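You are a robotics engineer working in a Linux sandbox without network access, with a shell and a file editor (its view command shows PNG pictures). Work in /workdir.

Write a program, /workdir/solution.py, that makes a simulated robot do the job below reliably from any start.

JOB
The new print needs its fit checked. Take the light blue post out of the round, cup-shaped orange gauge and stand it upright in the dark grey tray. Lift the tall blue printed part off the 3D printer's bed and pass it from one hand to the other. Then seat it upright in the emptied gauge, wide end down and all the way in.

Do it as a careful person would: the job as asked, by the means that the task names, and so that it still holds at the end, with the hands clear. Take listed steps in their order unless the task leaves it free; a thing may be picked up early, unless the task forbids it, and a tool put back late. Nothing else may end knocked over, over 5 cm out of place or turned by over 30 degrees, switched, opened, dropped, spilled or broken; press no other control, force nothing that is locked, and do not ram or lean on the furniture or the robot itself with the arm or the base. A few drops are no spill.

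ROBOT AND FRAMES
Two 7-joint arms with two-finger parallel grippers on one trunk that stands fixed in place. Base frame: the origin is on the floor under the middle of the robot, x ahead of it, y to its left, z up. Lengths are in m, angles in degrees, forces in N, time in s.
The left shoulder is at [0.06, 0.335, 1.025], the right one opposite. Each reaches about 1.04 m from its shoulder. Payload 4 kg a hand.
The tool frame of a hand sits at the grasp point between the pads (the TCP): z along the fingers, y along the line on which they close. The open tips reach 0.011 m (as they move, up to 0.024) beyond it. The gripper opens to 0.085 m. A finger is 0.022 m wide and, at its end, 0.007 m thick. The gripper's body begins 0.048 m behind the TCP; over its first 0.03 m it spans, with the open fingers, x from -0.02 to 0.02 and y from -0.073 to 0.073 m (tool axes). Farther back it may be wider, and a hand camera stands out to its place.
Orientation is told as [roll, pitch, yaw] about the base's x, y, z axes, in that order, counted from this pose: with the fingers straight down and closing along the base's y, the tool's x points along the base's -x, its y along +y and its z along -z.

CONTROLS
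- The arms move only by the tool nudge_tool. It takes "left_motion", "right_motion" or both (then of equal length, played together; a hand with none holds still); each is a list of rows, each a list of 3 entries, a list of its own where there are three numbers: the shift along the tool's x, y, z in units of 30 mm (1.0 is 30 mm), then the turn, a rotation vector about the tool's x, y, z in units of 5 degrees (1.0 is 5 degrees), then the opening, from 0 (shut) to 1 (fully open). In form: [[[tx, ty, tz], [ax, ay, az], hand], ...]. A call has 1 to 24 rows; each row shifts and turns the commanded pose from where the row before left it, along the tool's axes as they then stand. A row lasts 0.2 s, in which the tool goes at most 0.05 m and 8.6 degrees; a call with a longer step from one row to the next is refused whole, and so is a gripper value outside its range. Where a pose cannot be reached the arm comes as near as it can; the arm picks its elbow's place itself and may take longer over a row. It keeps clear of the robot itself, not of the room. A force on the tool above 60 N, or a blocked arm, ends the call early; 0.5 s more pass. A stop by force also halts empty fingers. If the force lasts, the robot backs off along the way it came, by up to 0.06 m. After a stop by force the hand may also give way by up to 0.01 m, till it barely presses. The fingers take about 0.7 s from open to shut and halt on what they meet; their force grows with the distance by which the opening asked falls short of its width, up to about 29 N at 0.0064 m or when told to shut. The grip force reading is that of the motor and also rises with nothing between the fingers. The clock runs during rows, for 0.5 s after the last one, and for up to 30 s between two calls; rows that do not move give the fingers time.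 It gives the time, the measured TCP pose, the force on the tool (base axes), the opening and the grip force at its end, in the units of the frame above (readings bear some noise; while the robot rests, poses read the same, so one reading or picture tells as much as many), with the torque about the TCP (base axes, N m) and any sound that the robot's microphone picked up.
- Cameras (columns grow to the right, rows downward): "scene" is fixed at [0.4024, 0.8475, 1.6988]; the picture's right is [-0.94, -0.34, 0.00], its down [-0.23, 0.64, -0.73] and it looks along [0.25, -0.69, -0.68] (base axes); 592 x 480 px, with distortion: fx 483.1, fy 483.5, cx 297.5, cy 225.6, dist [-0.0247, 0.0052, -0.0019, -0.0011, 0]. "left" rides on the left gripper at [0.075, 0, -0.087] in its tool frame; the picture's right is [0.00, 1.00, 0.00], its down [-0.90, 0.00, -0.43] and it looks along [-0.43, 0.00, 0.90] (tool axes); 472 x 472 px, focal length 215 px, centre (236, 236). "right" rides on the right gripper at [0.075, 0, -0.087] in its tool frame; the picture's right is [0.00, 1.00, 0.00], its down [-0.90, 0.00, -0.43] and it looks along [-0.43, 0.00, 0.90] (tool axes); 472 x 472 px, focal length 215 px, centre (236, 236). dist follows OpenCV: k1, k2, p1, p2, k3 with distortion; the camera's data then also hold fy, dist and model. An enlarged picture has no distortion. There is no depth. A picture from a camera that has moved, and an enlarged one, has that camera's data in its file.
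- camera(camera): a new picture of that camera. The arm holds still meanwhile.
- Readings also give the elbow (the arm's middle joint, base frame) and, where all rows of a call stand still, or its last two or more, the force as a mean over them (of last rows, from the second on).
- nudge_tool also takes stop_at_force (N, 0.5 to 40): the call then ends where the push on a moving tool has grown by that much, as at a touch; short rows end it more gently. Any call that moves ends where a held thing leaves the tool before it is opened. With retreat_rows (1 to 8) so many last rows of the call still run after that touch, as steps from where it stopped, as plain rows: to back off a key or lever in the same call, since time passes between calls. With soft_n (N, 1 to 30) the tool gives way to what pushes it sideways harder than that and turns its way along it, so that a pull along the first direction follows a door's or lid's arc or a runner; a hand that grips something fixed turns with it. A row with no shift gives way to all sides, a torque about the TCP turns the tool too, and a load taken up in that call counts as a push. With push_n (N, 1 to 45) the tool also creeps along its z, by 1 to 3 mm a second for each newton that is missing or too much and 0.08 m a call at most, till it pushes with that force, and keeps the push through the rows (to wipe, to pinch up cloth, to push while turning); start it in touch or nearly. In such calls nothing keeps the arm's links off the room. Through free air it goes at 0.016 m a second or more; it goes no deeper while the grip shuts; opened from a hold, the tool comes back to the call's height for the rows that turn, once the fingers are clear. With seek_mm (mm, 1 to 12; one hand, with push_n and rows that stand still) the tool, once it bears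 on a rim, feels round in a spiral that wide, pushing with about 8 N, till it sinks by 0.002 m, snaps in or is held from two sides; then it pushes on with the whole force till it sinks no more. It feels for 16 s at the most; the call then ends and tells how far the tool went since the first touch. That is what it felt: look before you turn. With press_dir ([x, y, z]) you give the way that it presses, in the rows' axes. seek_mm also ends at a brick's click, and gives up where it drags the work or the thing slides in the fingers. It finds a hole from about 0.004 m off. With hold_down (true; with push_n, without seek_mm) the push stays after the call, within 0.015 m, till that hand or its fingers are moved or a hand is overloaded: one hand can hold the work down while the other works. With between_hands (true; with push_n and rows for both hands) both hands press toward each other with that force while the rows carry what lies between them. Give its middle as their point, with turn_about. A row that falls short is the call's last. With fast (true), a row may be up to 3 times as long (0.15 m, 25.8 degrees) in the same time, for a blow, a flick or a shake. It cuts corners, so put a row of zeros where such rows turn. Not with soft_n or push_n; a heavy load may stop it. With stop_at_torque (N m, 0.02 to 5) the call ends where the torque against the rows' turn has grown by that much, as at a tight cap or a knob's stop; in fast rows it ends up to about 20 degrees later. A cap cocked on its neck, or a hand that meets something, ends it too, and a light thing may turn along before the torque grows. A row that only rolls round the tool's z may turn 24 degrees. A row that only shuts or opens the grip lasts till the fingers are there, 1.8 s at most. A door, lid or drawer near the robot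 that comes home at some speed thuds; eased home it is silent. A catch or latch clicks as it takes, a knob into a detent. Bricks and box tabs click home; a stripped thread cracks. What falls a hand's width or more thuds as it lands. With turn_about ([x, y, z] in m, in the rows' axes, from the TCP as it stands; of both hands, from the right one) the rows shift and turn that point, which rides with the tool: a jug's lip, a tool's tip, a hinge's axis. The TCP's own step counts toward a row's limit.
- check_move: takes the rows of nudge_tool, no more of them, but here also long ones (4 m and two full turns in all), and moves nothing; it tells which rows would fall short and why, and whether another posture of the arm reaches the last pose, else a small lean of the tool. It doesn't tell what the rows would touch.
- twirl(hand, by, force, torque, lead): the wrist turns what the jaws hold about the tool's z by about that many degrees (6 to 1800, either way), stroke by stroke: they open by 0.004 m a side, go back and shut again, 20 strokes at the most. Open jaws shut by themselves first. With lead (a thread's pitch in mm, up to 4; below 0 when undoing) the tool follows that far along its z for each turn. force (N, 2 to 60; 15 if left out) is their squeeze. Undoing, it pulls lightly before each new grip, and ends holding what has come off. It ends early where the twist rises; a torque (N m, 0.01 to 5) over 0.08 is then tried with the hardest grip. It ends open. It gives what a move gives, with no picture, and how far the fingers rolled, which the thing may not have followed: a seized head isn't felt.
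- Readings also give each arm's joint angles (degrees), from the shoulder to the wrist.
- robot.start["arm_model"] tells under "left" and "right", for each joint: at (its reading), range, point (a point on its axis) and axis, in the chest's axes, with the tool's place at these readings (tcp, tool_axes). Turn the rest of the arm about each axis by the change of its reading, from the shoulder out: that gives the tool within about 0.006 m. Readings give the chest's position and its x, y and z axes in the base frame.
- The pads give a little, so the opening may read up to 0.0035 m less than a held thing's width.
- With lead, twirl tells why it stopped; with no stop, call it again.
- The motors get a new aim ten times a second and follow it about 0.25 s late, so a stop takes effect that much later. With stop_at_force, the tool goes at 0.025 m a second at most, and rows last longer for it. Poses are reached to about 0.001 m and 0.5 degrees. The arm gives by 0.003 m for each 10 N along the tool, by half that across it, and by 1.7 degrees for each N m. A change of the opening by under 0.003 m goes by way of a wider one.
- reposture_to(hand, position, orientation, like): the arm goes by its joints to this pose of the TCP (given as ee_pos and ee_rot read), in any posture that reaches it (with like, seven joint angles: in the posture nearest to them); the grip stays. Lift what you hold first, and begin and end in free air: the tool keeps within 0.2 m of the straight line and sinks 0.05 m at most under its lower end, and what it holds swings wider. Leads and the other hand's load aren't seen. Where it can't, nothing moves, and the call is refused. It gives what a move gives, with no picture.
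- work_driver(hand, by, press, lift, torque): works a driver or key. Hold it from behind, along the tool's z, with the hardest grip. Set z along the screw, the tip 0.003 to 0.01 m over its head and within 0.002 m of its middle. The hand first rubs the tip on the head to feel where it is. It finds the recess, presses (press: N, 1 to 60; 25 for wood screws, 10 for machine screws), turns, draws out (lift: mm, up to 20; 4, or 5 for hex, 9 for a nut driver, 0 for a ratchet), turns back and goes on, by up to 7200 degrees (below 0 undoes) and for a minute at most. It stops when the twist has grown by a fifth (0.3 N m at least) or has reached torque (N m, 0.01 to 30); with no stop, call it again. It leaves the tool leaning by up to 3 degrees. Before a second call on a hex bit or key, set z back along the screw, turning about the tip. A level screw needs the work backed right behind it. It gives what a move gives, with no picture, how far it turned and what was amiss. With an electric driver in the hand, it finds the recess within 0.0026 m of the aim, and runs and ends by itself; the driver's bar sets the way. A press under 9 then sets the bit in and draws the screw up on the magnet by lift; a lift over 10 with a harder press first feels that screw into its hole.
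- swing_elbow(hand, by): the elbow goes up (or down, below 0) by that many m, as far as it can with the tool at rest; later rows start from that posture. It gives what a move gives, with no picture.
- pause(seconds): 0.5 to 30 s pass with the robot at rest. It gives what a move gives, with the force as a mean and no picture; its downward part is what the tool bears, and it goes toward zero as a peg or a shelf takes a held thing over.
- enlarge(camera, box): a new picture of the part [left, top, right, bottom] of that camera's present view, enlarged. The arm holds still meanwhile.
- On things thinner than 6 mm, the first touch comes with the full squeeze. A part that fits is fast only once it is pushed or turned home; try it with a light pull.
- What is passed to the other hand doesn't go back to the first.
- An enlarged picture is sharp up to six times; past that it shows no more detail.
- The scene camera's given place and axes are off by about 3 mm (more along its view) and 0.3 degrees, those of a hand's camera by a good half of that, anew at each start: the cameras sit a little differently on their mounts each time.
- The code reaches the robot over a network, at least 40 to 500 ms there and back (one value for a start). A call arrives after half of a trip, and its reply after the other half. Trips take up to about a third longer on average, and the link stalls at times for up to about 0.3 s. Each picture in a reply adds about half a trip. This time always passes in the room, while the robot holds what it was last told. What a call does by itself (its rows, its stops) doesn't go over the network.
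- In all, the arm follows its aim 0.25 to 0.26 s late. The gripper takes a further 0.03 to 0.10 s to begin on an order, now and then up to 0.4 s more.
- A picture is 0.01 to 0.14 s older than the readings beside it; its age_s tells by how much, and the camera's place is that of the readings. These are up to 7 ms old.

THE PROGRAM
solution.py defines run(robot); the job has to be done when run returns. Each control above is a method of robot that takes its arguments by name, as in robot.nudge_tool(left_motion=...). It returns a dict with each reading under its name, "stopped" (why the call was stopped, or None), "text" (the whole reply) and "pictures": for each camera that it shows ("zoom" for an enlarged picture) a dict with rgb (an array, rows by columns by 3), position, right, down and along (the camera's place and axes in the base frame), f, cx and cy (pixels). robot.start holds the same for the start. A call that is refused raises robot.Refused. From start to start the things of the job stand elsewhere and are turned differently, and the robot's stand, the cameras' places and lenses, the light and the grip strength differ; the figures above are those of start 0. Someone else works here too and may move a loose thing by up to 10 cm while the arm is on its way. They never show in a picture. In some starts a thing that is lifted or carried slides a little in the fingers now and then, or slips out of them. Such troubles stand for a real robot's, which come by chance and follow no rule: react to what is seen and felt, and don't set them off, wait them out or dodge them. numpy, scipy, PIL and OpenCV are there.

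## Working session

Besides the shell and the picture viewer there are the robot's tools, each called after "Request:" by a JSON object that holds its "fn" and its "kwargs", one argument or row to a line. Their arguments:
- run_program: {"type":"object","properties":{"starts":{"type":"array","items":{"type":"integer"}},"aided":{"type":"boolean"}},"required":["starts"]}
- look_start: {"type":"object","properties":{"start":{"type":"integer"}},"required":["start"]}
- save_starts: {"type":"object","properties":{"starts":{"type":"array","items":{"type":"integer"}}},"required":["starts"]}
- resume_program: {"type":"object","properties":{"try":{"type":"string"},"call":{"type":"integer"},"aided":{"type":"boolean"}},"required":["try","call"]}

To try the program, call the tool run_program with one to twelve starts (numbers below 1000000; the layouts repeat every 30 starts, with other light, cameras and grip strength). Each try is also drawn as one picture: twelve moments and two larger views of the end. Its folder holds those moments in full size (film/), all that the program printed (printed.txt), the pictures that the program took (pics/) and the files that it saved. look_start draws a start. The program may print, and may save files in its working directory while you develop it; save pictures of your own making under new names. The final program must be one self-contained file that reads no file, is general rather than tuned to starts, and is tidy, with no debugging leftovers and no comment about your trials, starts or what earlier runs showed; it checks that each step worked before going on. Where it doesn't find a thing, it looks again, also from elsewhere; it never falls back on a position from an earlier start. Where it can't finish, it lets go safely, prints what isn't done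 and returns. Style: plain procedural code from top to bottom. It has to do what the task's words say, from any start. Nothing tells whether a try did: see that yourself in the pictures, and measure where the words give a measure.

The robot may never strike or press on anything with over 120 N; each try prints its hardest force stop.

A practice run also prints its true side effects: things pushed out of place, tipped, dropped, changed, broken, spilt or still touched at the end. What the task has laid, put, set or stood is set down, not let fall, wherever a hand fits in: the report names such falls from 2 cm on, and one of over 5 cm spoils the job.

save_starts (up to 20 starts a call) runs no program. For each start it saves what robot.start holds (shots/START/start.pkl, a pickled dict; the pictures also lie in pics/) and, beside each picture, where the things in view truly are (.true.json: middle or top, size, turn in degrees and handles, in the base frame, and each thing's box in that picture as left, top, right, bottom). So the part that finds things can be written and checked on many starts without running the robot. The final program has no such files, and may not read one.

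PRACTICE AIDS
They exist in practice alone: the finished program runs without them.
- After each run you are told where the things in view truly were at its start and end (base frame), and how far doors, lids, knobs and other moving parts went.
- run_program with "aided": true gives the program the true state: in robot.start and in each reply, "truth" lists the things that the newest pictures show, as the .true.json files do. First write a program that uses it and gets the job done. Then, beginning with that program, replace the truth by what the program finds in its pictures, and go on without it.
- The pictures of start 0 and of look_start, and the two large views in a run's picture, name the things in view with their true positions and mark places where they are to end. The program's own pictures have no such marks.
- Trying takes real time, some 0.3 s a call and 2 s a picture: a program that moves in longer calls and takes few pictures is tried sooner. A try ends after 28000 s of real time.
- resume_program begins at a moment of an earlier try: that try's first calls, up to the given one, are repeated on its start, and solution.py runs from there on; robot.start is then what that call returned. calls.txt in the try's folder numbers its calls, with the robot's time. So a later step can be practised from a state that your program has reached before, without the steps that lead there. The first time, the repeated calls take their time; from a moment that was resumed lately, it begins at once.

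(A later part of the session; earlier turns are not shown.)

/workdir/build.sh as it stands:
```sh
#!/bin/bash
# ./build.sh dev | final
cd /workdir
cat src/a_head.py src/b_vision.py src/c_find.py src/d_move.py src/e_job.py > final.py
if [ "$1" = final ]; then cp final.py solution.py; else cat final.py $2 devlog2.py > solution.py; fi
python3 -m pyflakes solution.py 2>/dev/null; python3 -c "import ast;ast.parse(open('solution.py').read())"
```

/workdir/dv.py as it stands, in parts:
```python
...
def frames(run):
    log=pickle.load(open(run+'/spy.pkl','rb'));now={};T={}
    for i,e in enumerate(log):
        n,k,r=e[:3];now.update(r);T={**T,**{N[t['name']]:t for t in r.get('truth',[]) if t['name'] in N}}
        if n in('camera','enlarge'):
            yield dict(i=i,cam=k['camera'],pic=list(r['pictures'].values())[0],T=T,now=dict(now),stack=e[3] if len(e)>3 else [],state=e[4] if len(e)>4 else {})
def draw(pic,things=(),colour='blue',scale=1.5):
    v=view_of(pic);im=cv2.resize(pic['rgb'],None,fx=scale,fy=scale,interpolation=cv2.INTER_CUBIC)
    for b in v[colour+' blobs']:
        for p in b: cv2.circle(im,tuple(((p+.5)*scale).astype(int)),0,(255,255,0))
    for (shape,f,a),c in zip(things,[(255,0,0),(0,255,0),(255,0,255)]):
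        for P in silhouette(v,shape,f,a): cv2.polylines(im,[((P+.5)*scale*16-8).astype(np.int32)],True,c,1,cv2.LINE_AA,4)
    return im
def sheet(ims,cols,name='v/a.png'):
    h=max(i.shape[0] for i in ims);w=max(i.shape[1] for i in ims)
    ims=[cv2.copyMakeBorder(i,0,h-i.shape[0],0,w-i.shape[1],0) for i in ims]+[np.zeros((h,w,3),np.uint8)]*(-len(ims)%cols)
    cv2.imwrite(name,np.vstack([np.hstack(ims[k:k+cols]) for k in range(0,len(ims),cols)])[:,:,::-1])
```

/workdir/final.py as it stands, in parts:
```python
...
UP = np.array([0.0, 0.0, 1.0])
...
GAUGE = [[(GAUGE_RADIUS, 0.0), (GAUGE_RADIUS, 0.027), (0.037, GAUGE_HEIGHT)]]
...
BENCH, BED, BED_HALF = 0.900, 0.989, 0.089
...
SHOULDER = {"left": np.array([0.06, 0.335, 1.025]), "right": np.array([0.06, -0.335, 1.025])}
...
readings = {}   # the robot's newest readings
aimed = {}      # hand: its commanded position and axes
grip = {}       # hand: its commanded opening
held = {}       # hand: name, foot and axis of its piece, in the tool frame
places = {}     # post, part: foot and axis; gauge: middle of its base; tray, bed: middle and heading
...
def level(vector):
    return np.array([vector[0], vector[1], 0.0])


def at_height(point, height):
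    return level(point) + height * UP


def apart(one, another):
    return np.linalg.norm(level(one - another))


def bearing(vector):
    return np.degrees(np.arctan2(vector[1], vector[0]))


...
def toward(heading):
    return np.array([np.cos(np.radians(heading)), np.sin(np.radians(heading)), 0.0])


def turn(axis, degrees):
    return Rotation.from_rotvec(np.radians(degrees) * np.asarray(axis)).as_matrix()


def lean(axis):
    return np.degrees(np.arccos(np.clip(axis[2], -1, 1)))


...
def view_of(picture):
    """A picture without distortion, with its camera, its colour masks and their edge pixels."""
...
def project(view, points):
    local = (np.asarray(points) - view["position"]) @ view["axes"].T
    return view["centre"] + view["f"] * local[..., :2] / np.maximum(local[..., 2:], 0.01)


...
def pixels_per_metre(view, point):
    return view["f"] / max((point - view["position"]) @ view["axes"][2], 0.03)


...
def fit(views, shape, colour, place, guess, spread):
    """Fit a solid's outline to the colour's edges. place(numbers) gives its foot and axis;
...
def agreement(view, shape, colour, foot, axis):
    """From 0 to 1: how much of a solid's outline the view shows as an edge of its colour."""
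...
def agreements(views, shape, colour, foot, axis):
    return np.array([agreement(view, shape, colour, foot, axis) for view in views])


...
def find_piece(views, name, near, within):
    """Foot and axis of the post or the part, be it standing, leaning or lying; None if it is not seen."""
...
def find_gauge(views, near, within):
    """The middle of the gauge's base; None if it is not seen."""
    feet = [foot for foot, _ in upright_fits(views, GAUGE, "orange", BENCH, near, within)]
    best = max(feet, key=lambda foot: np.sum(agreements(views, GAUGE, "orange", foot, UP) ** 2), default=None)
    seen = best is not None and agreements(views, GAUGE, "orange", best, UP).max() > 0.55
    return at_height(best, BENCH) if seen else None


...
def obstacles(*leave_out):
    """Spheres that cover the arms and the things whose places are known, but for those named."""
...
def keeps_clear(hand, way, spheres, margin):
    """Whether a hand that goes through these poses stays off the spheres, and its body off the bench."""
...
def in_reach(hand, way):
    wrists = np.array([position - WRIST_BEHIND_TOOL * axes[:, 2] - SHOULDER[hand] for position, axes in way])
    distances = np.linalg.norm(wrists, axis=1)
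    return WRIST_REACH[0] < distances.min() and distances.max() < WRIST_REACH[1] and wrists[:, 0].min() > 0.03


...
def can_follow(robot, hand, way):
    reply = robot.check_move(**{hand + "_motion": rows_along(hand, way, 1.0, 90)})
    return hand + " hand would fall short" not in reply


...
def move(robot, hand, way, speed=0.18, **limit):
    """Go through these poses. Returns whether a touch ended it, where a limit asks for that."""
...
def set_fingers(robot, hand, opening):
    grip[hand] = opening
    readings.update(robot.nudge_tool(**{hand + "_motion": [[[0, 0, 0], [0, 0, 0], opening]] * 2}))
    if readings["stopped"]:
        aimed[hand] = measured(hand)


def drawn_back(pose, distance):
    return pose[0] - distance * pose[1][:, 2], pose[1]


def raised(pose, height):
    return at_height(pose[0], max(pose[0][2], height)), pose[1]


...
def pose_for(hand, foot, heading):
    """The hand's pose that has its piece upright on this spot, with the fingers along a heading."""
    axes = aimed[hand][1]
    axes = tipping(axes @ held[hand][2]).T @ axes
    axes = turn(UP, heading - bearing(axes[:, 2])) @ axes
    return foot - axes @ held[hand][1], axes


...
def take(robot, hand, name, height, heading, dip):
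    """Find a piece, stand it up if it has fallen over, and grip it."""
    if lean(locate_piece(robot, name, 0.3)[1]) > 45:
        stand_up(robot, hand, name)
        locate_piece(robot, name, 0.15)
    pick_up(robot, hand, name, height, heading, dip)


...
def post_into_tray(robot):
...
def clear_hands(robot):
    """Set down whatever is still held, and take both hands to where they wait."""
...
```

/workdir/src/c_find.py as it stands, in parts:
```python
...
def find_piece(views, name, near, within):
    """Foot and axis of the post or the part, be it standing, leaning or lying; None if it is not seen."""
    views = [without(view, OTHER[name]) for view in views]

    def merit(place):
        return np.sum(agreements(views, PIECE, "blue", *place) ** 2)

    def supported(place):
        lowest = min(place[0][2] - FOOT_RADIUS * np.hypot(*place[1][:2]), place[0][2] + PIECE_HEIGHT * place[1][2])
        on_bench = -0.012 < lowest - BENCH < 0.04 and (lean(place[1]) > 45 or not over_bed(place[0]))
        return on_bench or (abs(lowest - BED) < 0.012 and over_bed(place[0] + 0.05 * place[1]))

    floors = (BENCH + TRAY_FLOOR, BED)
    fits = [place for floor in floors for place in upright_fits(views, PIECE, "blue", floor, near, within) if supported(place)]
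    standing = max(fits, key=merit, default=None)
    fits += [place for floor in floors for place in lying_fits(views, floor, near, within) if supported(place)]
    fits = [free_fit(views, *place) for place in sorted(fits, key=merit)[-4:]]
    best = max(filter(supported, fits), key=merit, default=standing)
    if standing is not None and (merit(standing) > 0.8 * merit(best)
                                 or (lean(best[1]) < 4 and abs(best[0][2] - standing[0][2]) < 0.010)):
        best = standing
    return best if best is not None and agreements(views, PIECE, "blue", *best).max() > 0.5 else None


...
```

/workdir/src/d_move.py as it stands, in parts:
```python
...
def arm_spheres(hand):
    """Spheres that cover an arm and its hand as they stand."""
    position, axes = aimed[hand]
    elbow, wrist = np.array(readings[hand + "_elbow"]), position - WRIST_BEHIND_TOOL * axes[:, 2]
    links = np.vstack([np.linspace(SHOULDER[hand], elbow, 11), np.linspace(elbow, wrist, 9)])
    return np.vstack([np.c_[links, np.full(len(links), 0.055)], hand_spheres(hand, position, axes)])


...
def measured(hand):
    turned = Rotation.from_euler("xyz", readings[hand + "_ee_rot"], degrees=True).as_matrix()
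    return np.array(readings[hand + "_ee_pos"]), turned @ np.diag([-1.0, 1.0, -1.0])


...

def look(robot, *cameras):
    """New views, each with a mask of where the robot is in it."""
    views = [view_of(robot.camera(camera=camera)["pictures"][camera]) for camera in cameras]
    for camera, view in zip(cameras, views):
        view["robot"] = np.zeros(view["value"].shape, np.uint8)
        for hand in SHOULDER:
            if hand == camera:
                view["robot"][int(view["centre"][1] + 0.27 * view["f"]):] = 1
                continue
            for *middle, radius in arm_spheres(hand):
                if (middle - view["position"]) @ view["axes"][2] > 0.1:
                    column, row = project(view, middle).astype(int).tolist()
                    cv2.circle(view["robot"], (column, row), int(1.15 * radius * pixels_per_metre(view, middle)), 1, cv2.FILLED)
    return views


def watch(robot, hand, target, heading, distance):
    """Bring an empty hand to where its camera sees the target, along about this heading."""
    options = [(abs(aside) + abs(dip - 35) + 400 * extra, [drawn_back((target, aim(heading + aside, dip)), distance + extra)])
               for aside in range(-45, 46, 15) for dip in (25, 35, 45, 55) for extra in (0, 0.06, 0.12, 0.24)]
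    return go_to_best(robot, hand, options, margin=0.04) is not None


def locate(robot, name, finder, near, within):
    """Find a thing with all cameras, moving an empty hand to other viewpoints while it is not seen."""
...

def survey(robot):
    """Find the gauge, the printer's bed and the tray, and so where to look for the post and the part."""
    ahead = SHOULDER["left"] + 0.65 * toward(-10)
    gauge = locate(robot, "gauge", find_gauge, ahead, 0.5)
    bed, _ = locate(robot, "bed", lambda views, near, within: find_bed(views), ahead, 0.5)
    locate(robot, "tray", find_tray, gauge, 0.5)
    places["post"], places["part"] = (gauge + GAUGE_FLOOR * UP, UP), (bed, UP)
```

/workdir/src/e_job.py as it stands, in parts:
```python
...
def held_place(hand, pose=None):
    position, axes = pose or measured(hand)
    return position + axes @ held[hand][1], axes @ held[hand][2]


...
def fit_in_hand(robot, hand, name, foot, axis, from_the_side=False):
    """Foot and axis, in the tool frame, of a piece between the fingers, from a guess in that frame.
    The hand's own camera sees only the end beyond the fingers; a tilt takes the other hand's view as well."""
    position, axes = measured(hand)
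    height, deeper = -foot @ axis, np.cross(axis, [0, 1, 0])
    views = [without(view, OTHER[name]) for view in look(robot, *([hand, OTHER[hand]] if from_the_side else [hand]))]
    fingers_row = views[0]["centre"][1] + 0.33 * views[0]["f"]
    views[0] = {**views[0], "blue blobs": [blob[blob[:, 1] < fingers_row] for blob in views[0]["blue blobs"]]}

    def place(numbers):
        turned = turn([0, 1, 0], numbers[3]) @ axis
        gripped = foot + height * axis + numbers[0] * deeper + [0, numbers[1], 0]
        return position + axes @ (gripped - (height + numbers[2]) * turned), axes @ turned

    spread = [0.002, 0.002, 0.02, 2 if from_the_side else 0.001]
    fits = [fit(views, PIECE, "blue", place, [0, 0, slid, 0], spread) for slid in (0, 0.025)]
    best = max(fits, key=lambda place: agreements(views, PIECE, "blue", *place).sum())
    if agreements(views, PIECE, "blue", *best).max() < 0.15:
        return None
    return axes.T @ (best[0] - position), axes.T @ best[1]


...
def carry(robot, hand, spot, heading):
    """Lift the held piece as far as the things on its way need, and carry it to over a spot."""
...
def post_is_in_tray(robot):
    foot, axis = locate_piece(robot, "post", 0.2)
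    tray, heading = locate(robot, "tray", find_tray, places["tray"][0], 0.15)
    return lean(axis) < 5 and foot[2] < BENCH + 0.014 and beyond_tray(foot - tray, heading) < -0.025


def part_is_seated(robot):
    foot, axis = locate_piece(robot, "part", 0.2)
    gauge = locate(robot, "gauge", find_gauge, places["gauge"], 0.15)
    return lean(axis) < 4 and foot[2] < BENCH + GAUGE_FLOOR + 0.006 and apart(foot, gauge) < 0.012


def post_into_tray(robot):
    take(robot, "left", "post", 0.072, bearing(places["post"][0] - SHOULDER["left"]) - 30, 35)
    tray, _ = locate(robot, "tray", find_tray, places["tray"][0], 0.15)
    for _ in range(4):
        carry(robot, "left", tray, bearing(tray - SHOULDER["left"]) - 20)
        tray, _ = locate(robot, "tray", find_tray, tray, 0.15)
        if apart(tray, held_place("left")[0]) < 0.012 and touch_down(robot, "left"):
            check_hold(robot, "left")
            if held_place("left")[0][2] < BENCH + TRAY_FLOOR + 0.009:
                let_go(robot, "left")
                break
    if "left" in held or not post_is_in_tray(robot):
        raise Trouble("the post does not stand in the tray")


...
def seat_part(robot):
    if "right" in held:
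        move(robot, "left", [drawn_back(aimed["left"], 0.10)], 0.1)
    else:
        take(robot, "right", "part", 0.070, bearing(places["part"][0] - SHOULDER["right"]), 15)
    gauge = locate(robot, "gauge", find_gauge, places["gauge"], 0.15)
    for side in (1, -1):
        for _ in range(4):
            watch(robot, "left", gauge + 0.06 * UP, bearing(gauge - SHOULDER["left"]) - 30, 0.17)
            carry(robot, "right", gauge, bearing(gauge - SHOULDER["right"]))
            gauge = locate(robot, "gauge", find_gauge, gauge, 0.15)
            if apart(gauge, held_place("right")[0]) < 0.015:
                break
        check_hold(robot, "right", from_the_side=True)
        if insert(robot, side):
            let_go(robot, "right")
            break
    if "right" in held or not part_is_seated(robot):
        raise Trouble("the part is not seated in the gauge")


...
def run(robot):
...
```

```bash
cd /workdir && python3 summ.py runs/016_*; python3 trace.py runs/016_start51 84 150
```

```text
016_start33 t=210 pics=100 F=5 qmargin=16 ins=1 post[-2  1] gauge moved 6 OK
      30 post slid 19 l tilt0
      130 part slid 18 r tilt1
016_start36 t=224 pics=104 F=3 qmargin=17 ins=1 post[-5  3] gauge moved 9 OK
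      31 post slid 7 l tilt0
      32 post slid 14 l tilt2
      86 thud
      86 pass_part>carry>shift part [0.782 0.154 1.089]->[0.783 0.154 0.969] tilt0
      88 "Trying to pass the part from hand to hand: the part slipped out of the left hand"
      112 part slid 25 l tilt0
      141 part slid 16 r tilt0
016_start40 t=196 pics=95 F=4 qmargin=17 ins=1 post[13 -2] gauge moved 8 OK
      30 post slid 19 l tilt0
      121 part slid 18 r tilt1
016_start46 t=170 pics=115 F=4 qmargin=13 ins=1 post[0 4] gauge moved 6 OK
      32 post slid 19 l tilt1
      90 pass_part>carry>shift part [0.778 0.156 1.086]->[0.776 0.167 0.969] tilt0
      92 "Trying to pass the part from hand to hand: the part slipped out of the left hand"
      162 part slid 18 r tilt1
016_start50 t=201 pics=129 F=3 qmargin=7 ins=1 post[1 6] gauge moved 6 OK
      32 post slid 17 l tilt2
      86 pass_part>carry>shift part [0.829 0.109 1.083]->[0.805 0.13  0.969] tilt0
      88 "Trying to pass the part from hand to hand: the part slipped out of the left hand"
      156 "Trying to seat the part in the gauge: the gauge is nowhere to be seen"
016_start51 t=270 pics=111 F=3 qmargin=17 ins=1 post[0 0] gauge moved 6 OK
      30 post slid 18 l tilt0
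      86 pass_part>carry>shift part [0.899 0.106 1.084]->[0.867 0.138 1.029] tilt32
      88 pass_part>carry>shift part [0.867 0.138 1.029]->[0.817 0.187 0.925] tilt96
      88 "Trying to pass the part from hand to hand: the part slipped out of the left hand"
      104 part slid 60 l tilt97
      162 part slid 21 r tilt0
       left:h=99~[-1,0,4]/0v1
85 carry>shift>move l [899,106,1118] o 31 F [1,0,0] q    
86 pass_part>carry>shift l [898,106,1118] o 36 F [-1,1,1] q    
87 pass_part>carry>shift l [899,105,1118] o 0 F [0,1,1] q    
88 carry>shift>move l [884,120,1118] o 0 F [0,0,1] q    
   SAID Trying to pass the part from hand to hand: the part slipped out of the left hand
       part~[67,-67,44]/0v96
89 clear_hands>let_go>move l [884,119,1148] o 0 F [1,0,0] q    
90 clear_hands>let_go>set_fingers l [884,120,1148] o 85 F [0,1,0] q    
91 clear_hands>let_go>move l [811,186,1165] o 85 F [-1,-1,0] q    
93 clear_hands>go_to_rest>move l [470,272,1170] o 85 F [0,0,0] q [-15,-17,3,126,115,-40,-96]   
       part~[1,-2,1]/98v97
97 take>stand_up>set_fingers l [471,272,1170] o 58 F [0,0,0] q    
99 stand_up>go_to_best>move l [782,221,1012] o 58 F [0,-1,1] q [7,50,15,40,152,-76,-130]   
       part~[0,-2,2]/96v97
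103 take>stand_up>move l [790,212,985] o 58 F [0,0,0] q    
104 stand_up>close_on>move l [805,197,928] o 58 F [0,0,-1] q    
106 stand_up>close_on>set_fingers l [805,196,928] o 31 F [0,0,1] q    
       left:h=86~[0,0,2]/96v97
108 stand_up>erect>move l [804,194,1031] o 31 F [0,0,-1] q    
109 stand_up>erect>move l [802,190,1034] o 31 F [1,0,0] q    
       left:h=85~[-2,-1,0]/0v2
111 stand_up>touch_down>move l [802,191,986] o 31 F [0,0,1] q  stopped in row 15 (left hand): the force on the tool changed  
       part~[-2,-1,0]/0v2
112 stand_up>let_go>set_fingers l [802,191,986] o 85 F [0,-1,0] q    
113 stand_up>let_go>move l [710,158,1013] o 85 F [0,0,0] q    
115 stand_up>go_to_rest>move l [470,269,1169] o 85 F [0,0,0] q [110,24,153,127,106,-67,-85]   
116 take>stand_up>go_to_rest l [470,270,1170] o 85 F [1,0,0] q [-8,-17,7,126,117,-37,-98]   
       part~[2,0,3]/0v0
121 pick_up>go_to_best>move l [708,250,1024] o 85 F [1,0,1] q [-2,37,12,117,48,-66,-25]   
       part~[-3,0,3]/0v0
123 take>pick_up>move l [753,221,1012] o 85 F [0,0,0] q    
       part~[-2,0,3]/0v0
125 pick_up>close_on>move l [804,191,1003] o 85 F [0,0,1] q    
127 pick_up>close_on>set_fingers l [804,191,1003] o 31 F [0,1,-1] q    
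       left:h=99~[-3,1,4]/0v0
       gauge~[2,-3]
       post~[2,0,0]/0v0
135 carry>shift>move l [804,192,1047] o 31 F [1,0,0] q    
       left:h=101~[-2,2,3]/0v1
137 carry>shift>move l [767,195,1049] o 31 F [0,1,-1] q    
       left:h=99~[-2,3,4]/0v0
139 pass_part>shift>move l [767,195,1047] o 31 F [0,0,-1] q    
       left:h=99~[-1,2,4]/0v0
142 pass_part>go_to_best>move r [704,108,1037] o 85 F [-1,0,0] q [19,44,-4,92,50,-42,-31]   
       part~[1,0,2]/0v0 left:h=101~[1,0,2]/0v0
145 pass_part>move r [738,148,1024] o 85 F [-1,0,0] q    
       part~[1,-1,3]/0v0 left:h=101~[1,-1,3]/0v0
148 pass_part>close_on>move r [769,192,1013] o 85 F [-1,1,0] q    
150 pass_part>close_on>set_fingers r [768,192,1012] o 31 F [-3,2,0] q    
end t 269.9 {'post': ([0.781, 0.497, 0.973], 0), 'tray': ([0.781, 0.497, 0.914], 0), 'part': ([0.682, 0.266, 0.975], 0), 'gauge': ([0.682, 0.266, 0.915], 0)}
```

```bash
cd /workdir && python3 trace.py runs/016_start50 120 175; cat dv.py
```

```text
       left:h=100~[-1,2,5]/0v0
120 pass_part>shift>move l [684,123,1047] o 31 F [0,0,-1] q    
       left:h=100~[-2,2,5]/0v0
123 pass_part>go_to_best>move r [621,36,1036] o 85 F [0,-1,-1] q [16,35,-1,114,47,-54,-22]   
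       part~[-1,2,4]/0v0 left:h=101~[-1,2,4]/0v0
126 pass_part>move r [653,80,1024] o 85 F [0,0,0] q    
       part~[-1,1,4]/0v0 left:h=101~[-1,1,4]/0v0
129 pass_part>close_on>move r [684,122,1014] o 85 F [0,0,0] q    
131 pass_part>close_on>set_fingers r [684,123,1014] o 31 F [1,-3,-1] q    
       right:h=67~[1,0,4]/0v0
132 pass_part>set_fingers l [686,122,1050] o 85 F [3,0,2] q    
133 seat_part>move l [629,204,1066] o 85 F [0,0,0] q    
138 watch>go_to_best>move l [399,320,1121] o 85 F [1,-1,0] q [-25,-12,17,128,123,-66,-75]   
143 watch>go_to_best>move l [349,156,1122] o 85 F [1,0,0] q [-83,-80,-13,128,114,-97,-135]   
148 watch>go_to_best>move l [481,390,1122] o 85 F [1,0,0] q [-72,23,-41,95,139,-78,-72]   
153 watch>go_to_best>move l [361,241,1122] o 85 F [-1,0,-1] q [-81,-48,-16,138,113,-87,-90]   
   SAID Trying to seat the part in the gauge: the gauge is nowhere to be seen
158 carry>shift>move r [680,125,1014] o 31 F [1,-2,-1] q    
       right:h=73~[0,0,-2]/0v0
160 carry>shift>move r [680,125,1021] o 31 F [1,0,0] q    
       right:h=73~[1,0,-2]/0v0
162 set_down>touch_down>move r [680,124,971] o 31 F [0,0,0] q  stopped in row 15 (right hand): the force on the tool change  
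       part~[1,0,-2]/0v0
163 clear_hands>let_go>set_fingers r [680,124,970] o 85 F [0,0,0] q    
164 clear_hands>let_go>move r [622,44,991] o 85 F [0,0,0] q    
166 clear_hands>go_to_rest>move r [452,-99,1172] o 85 F [0,0,0] q [6,-12,-2,127,97,-33,-82]   
167 clear_hands>go_to_rest l [470,270,1170] o 85 F [0,-1,-1] q [-9,-17,6,126,117,-37,-98]   
       part~[0,0,4]/0v0
172 pick_up>go_to_best>move r [584,56,1005] o 85 F [1,1,0] q [38,33,3,124,2,-52,-3]   
       part~[-5,-2,4]/0v0
174 take>pick_up>move r [627,88,989] o 85 F [0,0,0] q    
end t 201.4 {'post': ([0.74, 0.292, 0.973], 0), 'tray': ([0.745, 0.289, 0.914], 0), 'part': ([0.592, 0.177, 0.975], 0), 'gauge': ([0.593, 0.177, 0.915], 0)}
import pickle,sys,glob,time
exec(open('src/a_head.py').read()+open('src/b_vision.py').read()+open('src/c_find.py').read()+open('src/d_move.py').read()+open('src/e_job.py').read())
np.set_printoptions(suppress=True,linewidth=200)
N={'light blue printed post':'post','blue printed part':'part','finished parts tray':'tray','orange flange gauge':'gauge'}
def frames(run):
    log=pickle.load(open(run+'/spy.pkl','rb'));now={};T={}
    for i,e in enumerate(log):
        n,k,r=e[:3];now.update(r);T={**T,**{N[t['name']]:t for t in r.get('truth',[]) if t['name'] in N}}
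        if n in('camera','enlarge'):
            yield dict(i=i,cam=k['camera'],pic=list(r['pictures'].values())[0],T=T,now=dict(now),stack=e[3] if len(e)>3 else [],state=e[4] if len(e)>4 else {})
def draw(pic,things=(),colour='blue',scale=1.5):
    v=view_of(pic);im=cv2.resize(pic['rgb'],None,fx=scale,fy=scale,interpolation=cv2.INTER_CUBIC)
    for b in v[colour+' blobs']:
        for p in b: cv2.circle(im,tuple(((p+.5)*scale).astype(int)),0,(255,255,0))
    for (shape,f,a),c in zip(things,[(255,0,0),(0,255,0),(255,0,255)]):
        for P in silhouette(v,shape,f,a): cv2.polylines(im,[((P+.5)*scale*16-8).astype(np.int32)],True,c,1,cv2.LINE_AA,4)
    return im
def sheet(ims,cols,name='v/a.png'):
    h=max(i.shape[0] for i in ims);w=max(i.shape[1] for i in ims)
    ims=[cv2.copyMakeBorder(i,0,h-i.shape[0],0,w-i.shape[1],0) for i in ims]+[np.zeros((h,w,3),np.uint8)]*(-len(ims)%cols)
    cv2.imwrite(name,np.vstack([np.hstack(ims[k:k+cols]) for k in range(0,len(ims),cols)])[:,:,::-1])
```

```bash
cd /workdir && cat > t4.py <<'E'
exec(open('dv.py').read())
F=[f for f in frames('runs/016_start50') if 134<=f['i']<=146]
ims=[]
for f in F:
    g=at_height(np.array(f['T']['gauge']['centre']),BENCH);v=view_of(f['pic'])
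    print(f['i'],f['cam'],round(agreement(v,GAUGE,'orange',g,UP),2))
    if f['i']<=141: ims.append(draw(f['pic'],[(GAUGE,g,UP)],'orange',1))
sheet(ims,3)
E
python3 t4.py
```

```text
134 scene 0.18
135 left 0.49
136 right 0.09
139 scene 0.27
140 left 0.7
141 right 0.0
144 scene 0.27
145 left 0.65
146 right 0.07
```

View /workdir/v/a.png

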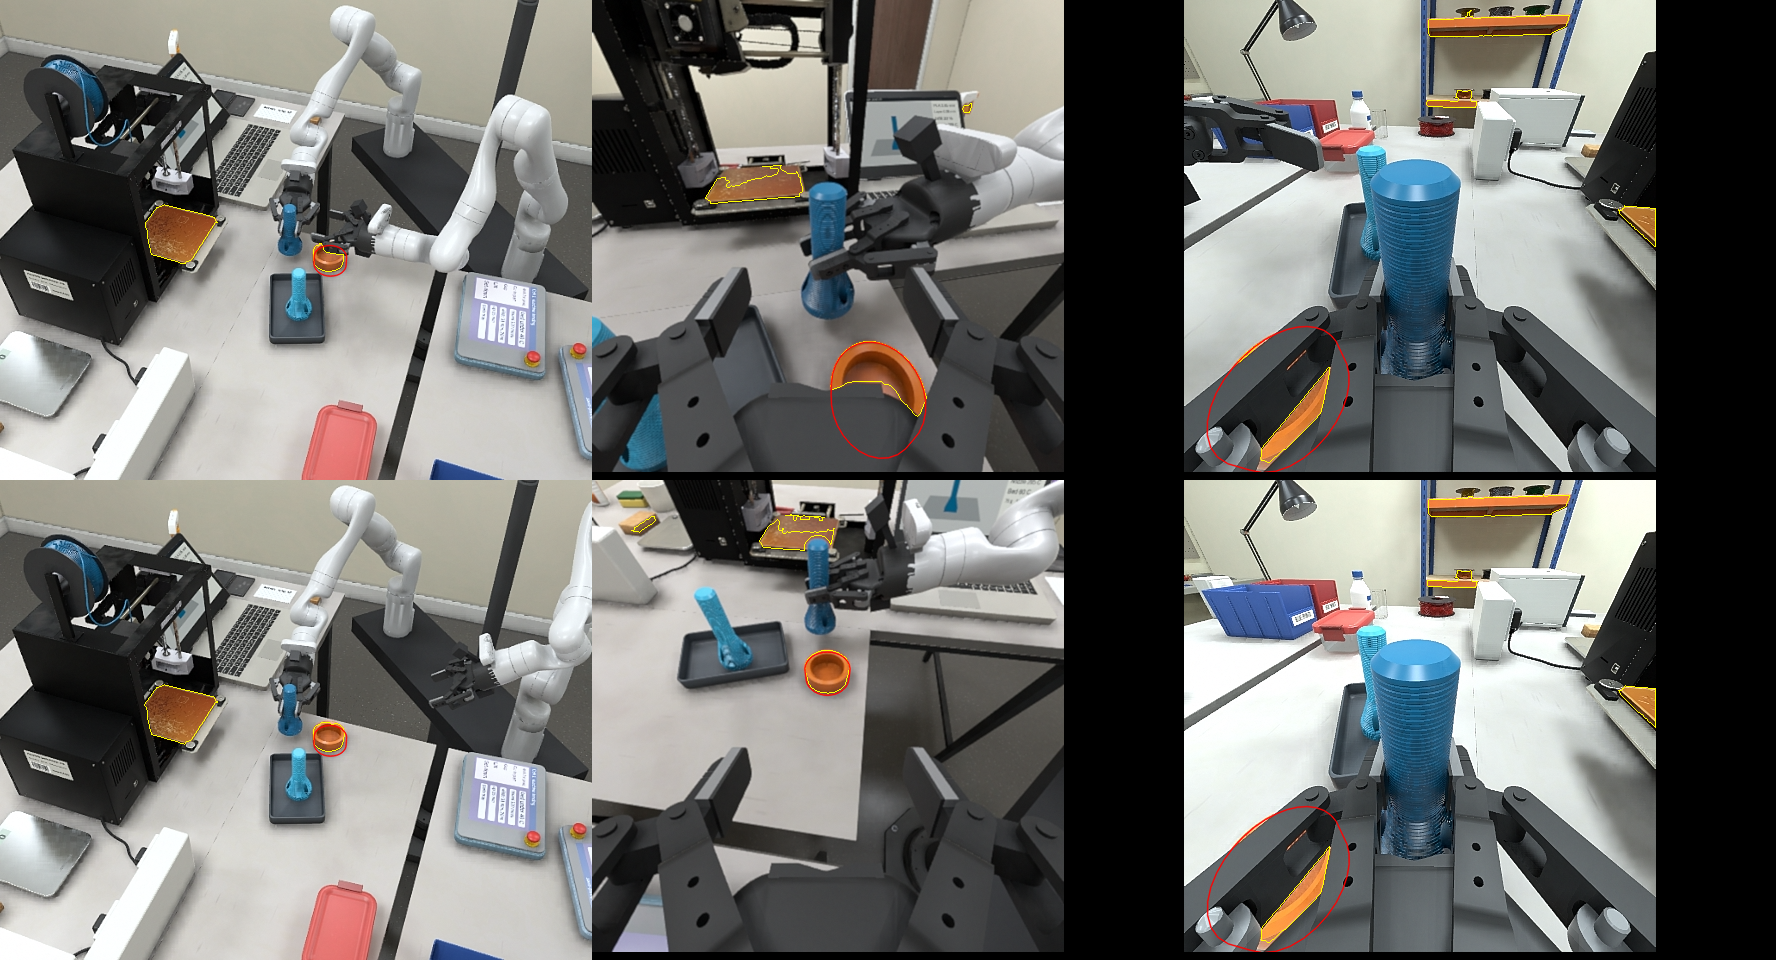

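```bash
cd /workdir && cat > t4.py <<'E'
exec(open('dv.py').read())
F=[f for f in frames('runs/016_start50') if 139<=f['i']<=141]
V=[view_of(f['pic']) for f in F];f=F[0];g=at_height(np.array(f['T']['gauge']['centre']),BENCH);near=f['state']['places']['gauge']
for vs in ([0,1,2],[0,1],[0],[1]):
    W=[V[i] for i in vs]
    p=fit(W,GAUGE,'orange',lambda n:(n,UP),near,[.02,.02,.0005])[0]
    print(vs,np.round(1000*(p-g),1),agreements(V,GAUGE,'orange',p,UP).round(2))
ims=[]
for k in (0,1):
    c=project(V[k],g+.015*UP).astype(int);im=draw(F[k]['pic'],[(GAUGE,g,UP)],'orange',8);ims.append(im[8*(c[1]-35):8*(c[1]+35),8*(c[0]-35):8*(c[0]+35)])
    hsv=cv2.cvtColor(F[k]['pic']['rgb'],cv2.COLOR_RGB2HSV);print(hsv[c[1]-20:c[1]+24:2,c[0]].T)
sheet(ims,2)
E
python3 t4.py
```

```text
[0, 1, 2] [-12.5  11.    0.2] [0.12 0.09 0.28]
[0, 1] [ 4.  -2.6  0.3] [0.33 1.   0.  ]
[0] [ -3.4 -15.1   0. ] [0.98 0.2  0.  ]
[1] [ 4.2 -2.5  0.2] [0.31 1.   0.  ]
[[ 10  11  11  11  11  11  11  11  11  11  11  12  12  11  11  11  12  11  15  15  23  18]
 [ 22 111 149 226 222 235 192 184 175 170 169 194 154 201 189 196 178  29   7   6   6   7]
 [212 225 230 147 139 128 169 180 197 206 205 193 244 162 158 142 112 148 146 163 172 173]]
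[[ 11  11  11  11  11  12  12  11  12  12  11  11  12  12  12  12  12  11  11  11  10   7]
 [180 225 233 235 234 236 219 213 203 205 200 200 198 199 186 162 174 195 188 192 178  67]
 [218 151 128 116 107 105 129 147 173 182 187 190 196 197 211 234 198 156 149 137 119 125]]
```

View /workdir/v/a.png

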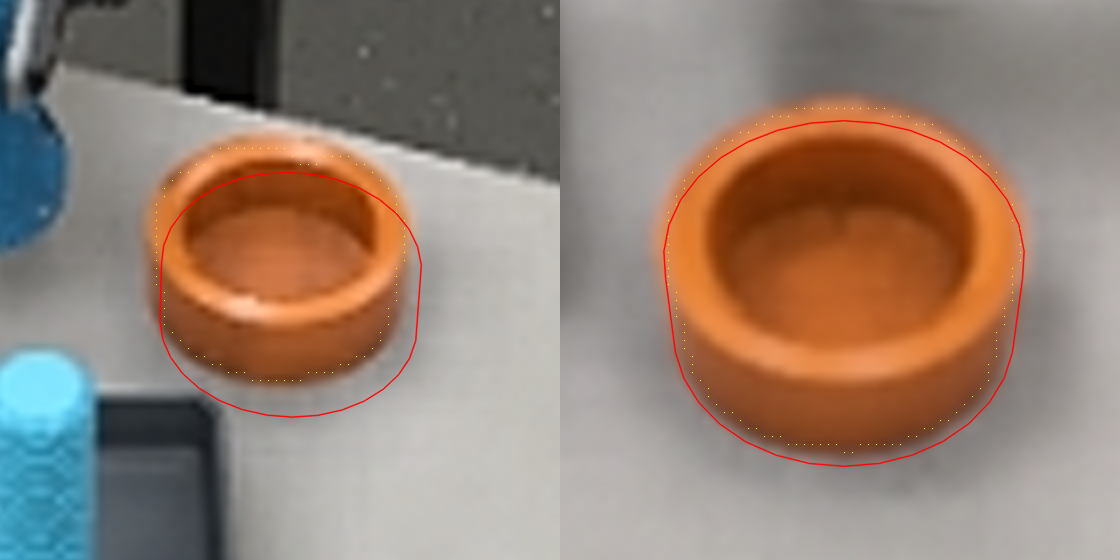

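```bash
cd /workdir && cp src/d_move.py /tmp/d_old.py && cp src/e_job.py /tmp/e_old.py && python3 - <<'E'
s=open('src/d_move.py').read()
a=s.index('def look(robot');b=s.index('def watch(')
s=s[:a]+'''def clear_of_fingers(view, hand, pixels):
    """Those pixels of a hand's own picture that its palm and the links of its fingers do not cover."""
    across, down = ((pixels - view["centre"]) / view["f"]).T
    return pixels[(down < 0.33) | ((down < 0.66) & (np.abs(across) < 0.35 * grip[hand]))]


def look(robot, *cameras):
    """New views, each with a mask of where the robot is in it."""
    views = [view_of(robot.camera(camera=camera)["pictures"][camera]) for camera in cameras]
    for camera, view in zip(cameras, views):
        view["robot"] = np.zeros(view["value"].shape, np.uint8)
        for hand in SHOULDER:
            if hand == camera:
                view["robot"][int(view["centre"][1] + 0.27 * view["f"]):] = 1
                for edges in ("blue blobs", "orange blobs"):
                    blobs = [clear_of_fingers(view, hand, blob) for blob in view[edges]]
                    view[edges] = [blob for blob in blobs if len(blob) > 15]
                continue
            for *middle, radius in arm_spheres(hand):
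                if (middle - view["position"]) @ view["axes"][2] > 0.1:
                    column, row = project(view, middle).astype(int).tolist()
                    cv2.circle(view["robot"], (column, row), int(1.15 * radius * pixels_per_metre(view, middle)), 1, cv2.FILLED)
    return views


'''+s[b:]
open('src/d_move.py','w').write(s)
s=open('src/e_job.py').read()
a=s.index('    fingers_row =');b=s.index('\n    def place(numbers):\n        turned')
s=s[:a]+s[b:]
s=s.replace('''    gauge = locate(robot, "gauge", find_gauge, places["gauge"], 0.15)
    for side in (1, -1):
        for _ in range(4):
            watch(robot, "left", gauge + 0.06 * UP, bearing(gauge - SHOULDER["left"]) - 30, 0.17)
            carry(robot, "right", gauge, bearing(gauge - SHOULDER["right"]))
            gauge = locate(robot, "gauge", find_gauge, gauge, 0.15)
            if apart(gauge, held_place("right")[0]) < 0.015:
                break
''','''    for side in (1, -1):
        for _ in range(4):
            watch(robot, "left", places["gauge"] + 0.06 * UP, bearing(places["gauge"] - SHOULDER["left"]) - 30, 0.17)
            gauge = locate_gauge(robot)
            carry(robot, "right", gauge, bearing(gauge - SHOULDER["right"]))
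            if apart(locate_gauge(robot), held_place("right")[0]) < 0.015:
                break
''')
s=s.replace('locate(robot, "gauge", find_gauge, places["gauge"], 0.15)','locate_gauge(robot)')
s=s.replace('locate(robot, "tray", find_tray, places["tray"][0], 0.15)','locate_tray(robot)').replace('locate(robot, "tray", find_tray, tray, 0.15)','locate_tray(robot)')
open('src/e_job.py','w').write(s)
s=open('src/d_move.py').read()
s=s.replace('''def survey(robot):''','''def locate_gauge(robot):
    return locate(robot, "gauge", find_gauge, places["gauge"], 0.15)


def locate_tray(robot):
    return locate(robot, "tray", find_tray, places["tray"][0], 0.15)


def survey(robot):''')
open('src/d_move.py','w').write(s)
E
cat > replay.py <<'E'
import sys,os,itertools,pickle
os.environ['OMP_NUM_THREADS']=os.environ['OPENBLAS_NUM_THREADS']='1'
exec(open('dv.py').read())
if sys.argv[1]=='old': exec(open('/tmp/d_old.py').read()+open('/tmp/e_old.py').read())
class R:
    def __init__(s,G): s.G={f['cam']:f['pic'] for f in G}
    def camera(s,camera): return {'pictures':{camera:s.G[camera]}}
def groups(run):
    G=[]
    for f in frames(run):
        if G and (f['i']!=G[-1]['i']+1 or f['stack']!=G[-1]['stack'] or f['cam'] in [g['cam'] for g in G]): yield G;G=[]
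        G.append(f)
    yield G
def one(run):
    out=[]
    for G in groups(run):
        f=G[-1];st=f['stack'];T=f['T'];rb=R(G)
        for d,k in((places,'places'),(held,'held'),(aimed,'aimed'),(grip,'grip')): d.clear();d.update(G[0]['state'][k])
        readings.update(f['now']);tag=(run[5:],G[0]['i'])
        def perr(kind,m,p):
            out.append((kind,tag,m,None if p is None else 1000*(p[0]+.069*p[1]-T[m]['centre']),None if p is None else lean(p[1])-T[m]['tilt']))
        if 'part' not in places: continue
        if 'locate' in st:
            V=look(rb,*[g['cam'] for g in G]);g=find_gauge(V,places['gauge'],.15)
            out.append(('gauge'+('@seat' if 'seat_part' in st and 'right' in held else ''),tag,'gauge',None if g is None else 1000*level(g-T['gauge']['centre']),0))
            if 'locate_piece' in st:
                for m in('post','part'):
                    if m not in [h[0] for h in held.values()]: perr('piece',m,find_piece(V,m,places[m][0],.2))
        elif 'fit_in_hand' in st:
            h=G[0]['cam'];p,A=measured(h)
            if 'close_on' in st:
                m=min(('post','part'),key=lambda m:apart(places[m][0],p));fo,ax=A.T@(places[m][0]-p),A.T@places[m][1]
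            else: m,fo,ax=held[h]
            s=fit_in_hand(rb,h,m,fo,ax,len(G)>1)
            perr('close' if 'close_on' in st else 'hold%d'%len(G),m,s and (p+A@s[0],A@s[1]))
        elif 'pick_up' in st:
            h=G[0]['cam'];m=min(('post','part'),key=lambda m:apart(places[m][0],measured(h)[0]+.08*measured(h)[1][:,2]))
            perr('pick',m,find_piece(look(rb,h),m,places[m][0],.05))
    return out
from multiprocessing import Pool
res=sum(Pool(os.cpu_count()).map(one,sys.argv[2:],1),[])
for kind in sorted({r[0] for r in res}):
    rs=[r for r in res if r[0]==kind];e=np.array([np.linalg.norm(r[3]) for r in rs if r[3] is not None])
    print(kind,len(rs),'none',len(rs)-len(e),'err50/90/99/max',np.percentile(e,[50,90,99,100]).round(1),'tilt',round(max(abs(r[4]) for r in rs if r[3] is not None),1),
      'worst',[(r[1],r[2]) for r in sorted((r for r in rs if r[3] is not None),key=lambda r:-np.linalg.norm(r[3]))[:2]],'none:',[(r[1],r[2]) for r in rs if r[3] is None][:3])
E
nproc; time python3 replay.py old runs/015_* runs/016_*; time python3 replay.py new runs/015_* runs/016_*
```

```text
2
close 61 none 0 err50/90/99/max [2.8 4.2 6.  6.7] tilt 1.4 worst [(('015_start41', 103), 'part'), (('016_start50', 66), 'part')] none: []
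gauge 272 none 4 err50/90/99/max [ 1.9  5.3 13.4 13.7] tilt 0 worst [(('015_start46', 54), 'gauge'), (('015_start46', 57), 'gauge')] none: [(('015_start33', 23), 'gauge'), (('015_start35', 23), 'gauge'), (('015_start42', 23), 'gauge')]
gauge@seat 49 none 13 err50/90/99/max [1.6 3.3 3.8 3.9] tilt 0 worst [(('015_start46', 120), 'gauge'), (('015_start41', 121), 'gauge')] none: [(('015_start33', 111), 'gauge'), (('015_start35', 115), 'gauge'), (('015_start42', 109), 'gauge')]
hold1 451 none 0 err50/90/99/max [2.3 5.  7.3 8.6] tilt 1.8 worst [(('015_start50', 73), 'part'), (('015_start41', 114), 'part')] none: []
hold2 54 none 0 err50/90/99/max [2.3 4.2 6.  6.1] tilt 1.4 worst [(('015_start50', 129), 'part'), (('016_start50', 198), 'part')] none: []
pick 88 none 0 err50/90/99/max [3.8 6.6 9.  9.5] tilt 5.3 worst [(('015_start39', 17), 'post'), (('015_start39', 26), 'post')] none: []
piece 259 none 1 err50/90/99/max [ 2.5  4.3  9.  14.5] tilt 6.3 worst [(('015_start35', 74), 'post'), (('015_start46', 74), 'post')] none: [(('015_start39', 152), 'post')]
close 61 none 0 err50/90/99/max [2.9 4.1 5.7 7.2] tilt 1.4 worst [(('015_start41', 103), 'part'), (('016_start50', 66), 'part')] none: []
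gauge 272 none 0 err50/90/99/max [ 1.9  5.2 13.4 13.7] tilt 0 worst [(('015_start46', 54), 'gauge'), (('015_start46', 57), 'gauge')] none: []
gauge@seat 49 none 9 err50/90/99/max [1.9 4.5 4.8 4.8] tilt 0 worst [(('016_start50', 149), 'gauge'), (('016_start50', 139), 'gauge')] none: [(('015_start33', 111), 'gauge'), (('015_start35', 115), 'gauge'), (('015_start42', 109), 'gauge')]
hold1 451 none 0 err50/90/99/max [2.3 5.  7.3 8.6] tilt 1.8 worst [(('015_start50', 73), 'part'), (('015_start41', 114), 'part')] none: []
hold2 54 none 0 err50/90/99/max [2.3 4.2 6.  6.1] tilt 1.4 worst [(('015_start50', 129), 'part'), (('016_start50', 198), 'part')] none: []
pick 88 none 0 err50/90/99/max [3.8 6.6 9.  9.5] tilt 5.3 worst [(('015_start39', 17), 'post'), (('015_start39', 26), 'post')] none: []
piece 259 none 1 err50/90/99/max [ 2.4  4.3  9.  14.5] tilt 6.3 worst [(('015_start35', 74), 'post'), (('015_start46', 74), 'post')] none: [(('015_start39', 152), 'post')]
real	3m9.726s
user	6m7.571s
sys	0m0.965s

real	3m6.261s
user	6m1.347s
sys	0m0.899s
```

```bash
cd /workdir && sed -i 's/(lean(best\[1\]) < 4 and abs/(lean(best[1]) < 8 and abs/' src/c_find.py && cat > x_lay.py <<'E'

HANDS=['left']*6
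_T={}
def truth(n):
    for e in _spy.log[-40:]: _T.update({t['name'].split()[-1]:t for t in e[2].get('truth',[])})
    return _T[n]
def run(robot):
    readings.update(robot.start);rng=np.random.default_rng(int(1e4*abs(robot.start['left_ee_pos'][0]+7*robot.start['right_ee_pos'][1]))+SEED)
    for hand in SHOULDER: aimed[hand], grip[hand] = measured(hand), 1.0
    clear_hands(robot);survey(robot);post_into_tray(robot)
    take(robot, "left", "part", 0.100, places["bed"][1] + 195, 10)
    bed,front=places['bed'];start=held_place('left')[0]
    carry(robot, "left", start + (0.175 - (start - bed) @ toward(front)) * toward(front), front + 180)
    hand='left'
    for nxt in HANDS:
        for _ in range(300):
            spot=at_height(bed+rng.uniform(.17,.25)*toward(front)+rng.uniform(-.04,.04)*toward(front+90),BENCH+.045)
            hd=bearing(aimed[hand][1][:,2]);d=rng.uniform(0,360)
            A=turn(toward(d+90),52)@pose_for(hand,spot,hd)[1];pose=(spot-A@held[hand][1],A)
            way=[raised(aimed[hand],BENCH+.2),raised(pose,BENCH+.2),pose]
            if keeps_clear(hand,way[1:],obstacles(hand),.015) and in_reach(hand,way) and can_follow(robot,hand,way+[drawn_back(pose,.1)]): break
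        else: print('no drop');return
        try: move(robot,hand,way,.1)
        except Trouble as t: print('drop',t)
        held.pop(hand,0);set_fingers(robot,hand,1.0);move(robot,hand,[drawn_back(aimed[hand],.1)]);places['part']=at_height(spot,BENCH),UP
        clear_hands(robot);hand=nxt;look(robot,'scene');t=truth('part');c=np.array(t['centre'])-bed;n0=len(_spy.log);said=[]
        for k in range(4):
            try:
                if hand=='left': take(robot, "left", "part", 0.100, places["bed"][1] + 195, 10)
                else: take(robot, "right", "part", 0.070, bearing(places["part"][0] - SHOULDER["right"]), 15)
                break
            except (Trouble,robot.Refused) as e: said.append(str(e)[:60]);clear_hands(robot)
        print(n0,hand[0],f"out{c@toward(front):.2f} side{c@toward(front+90):.2f} tilt{t['tilt']}",'ok' if hand in held else 'FAIL',sorted(set(said)) or '',len(said) or '')
        if hand not in held: return
SEED=0
E
./build.sh dev x_lay.py
```

```text
(no output)
```

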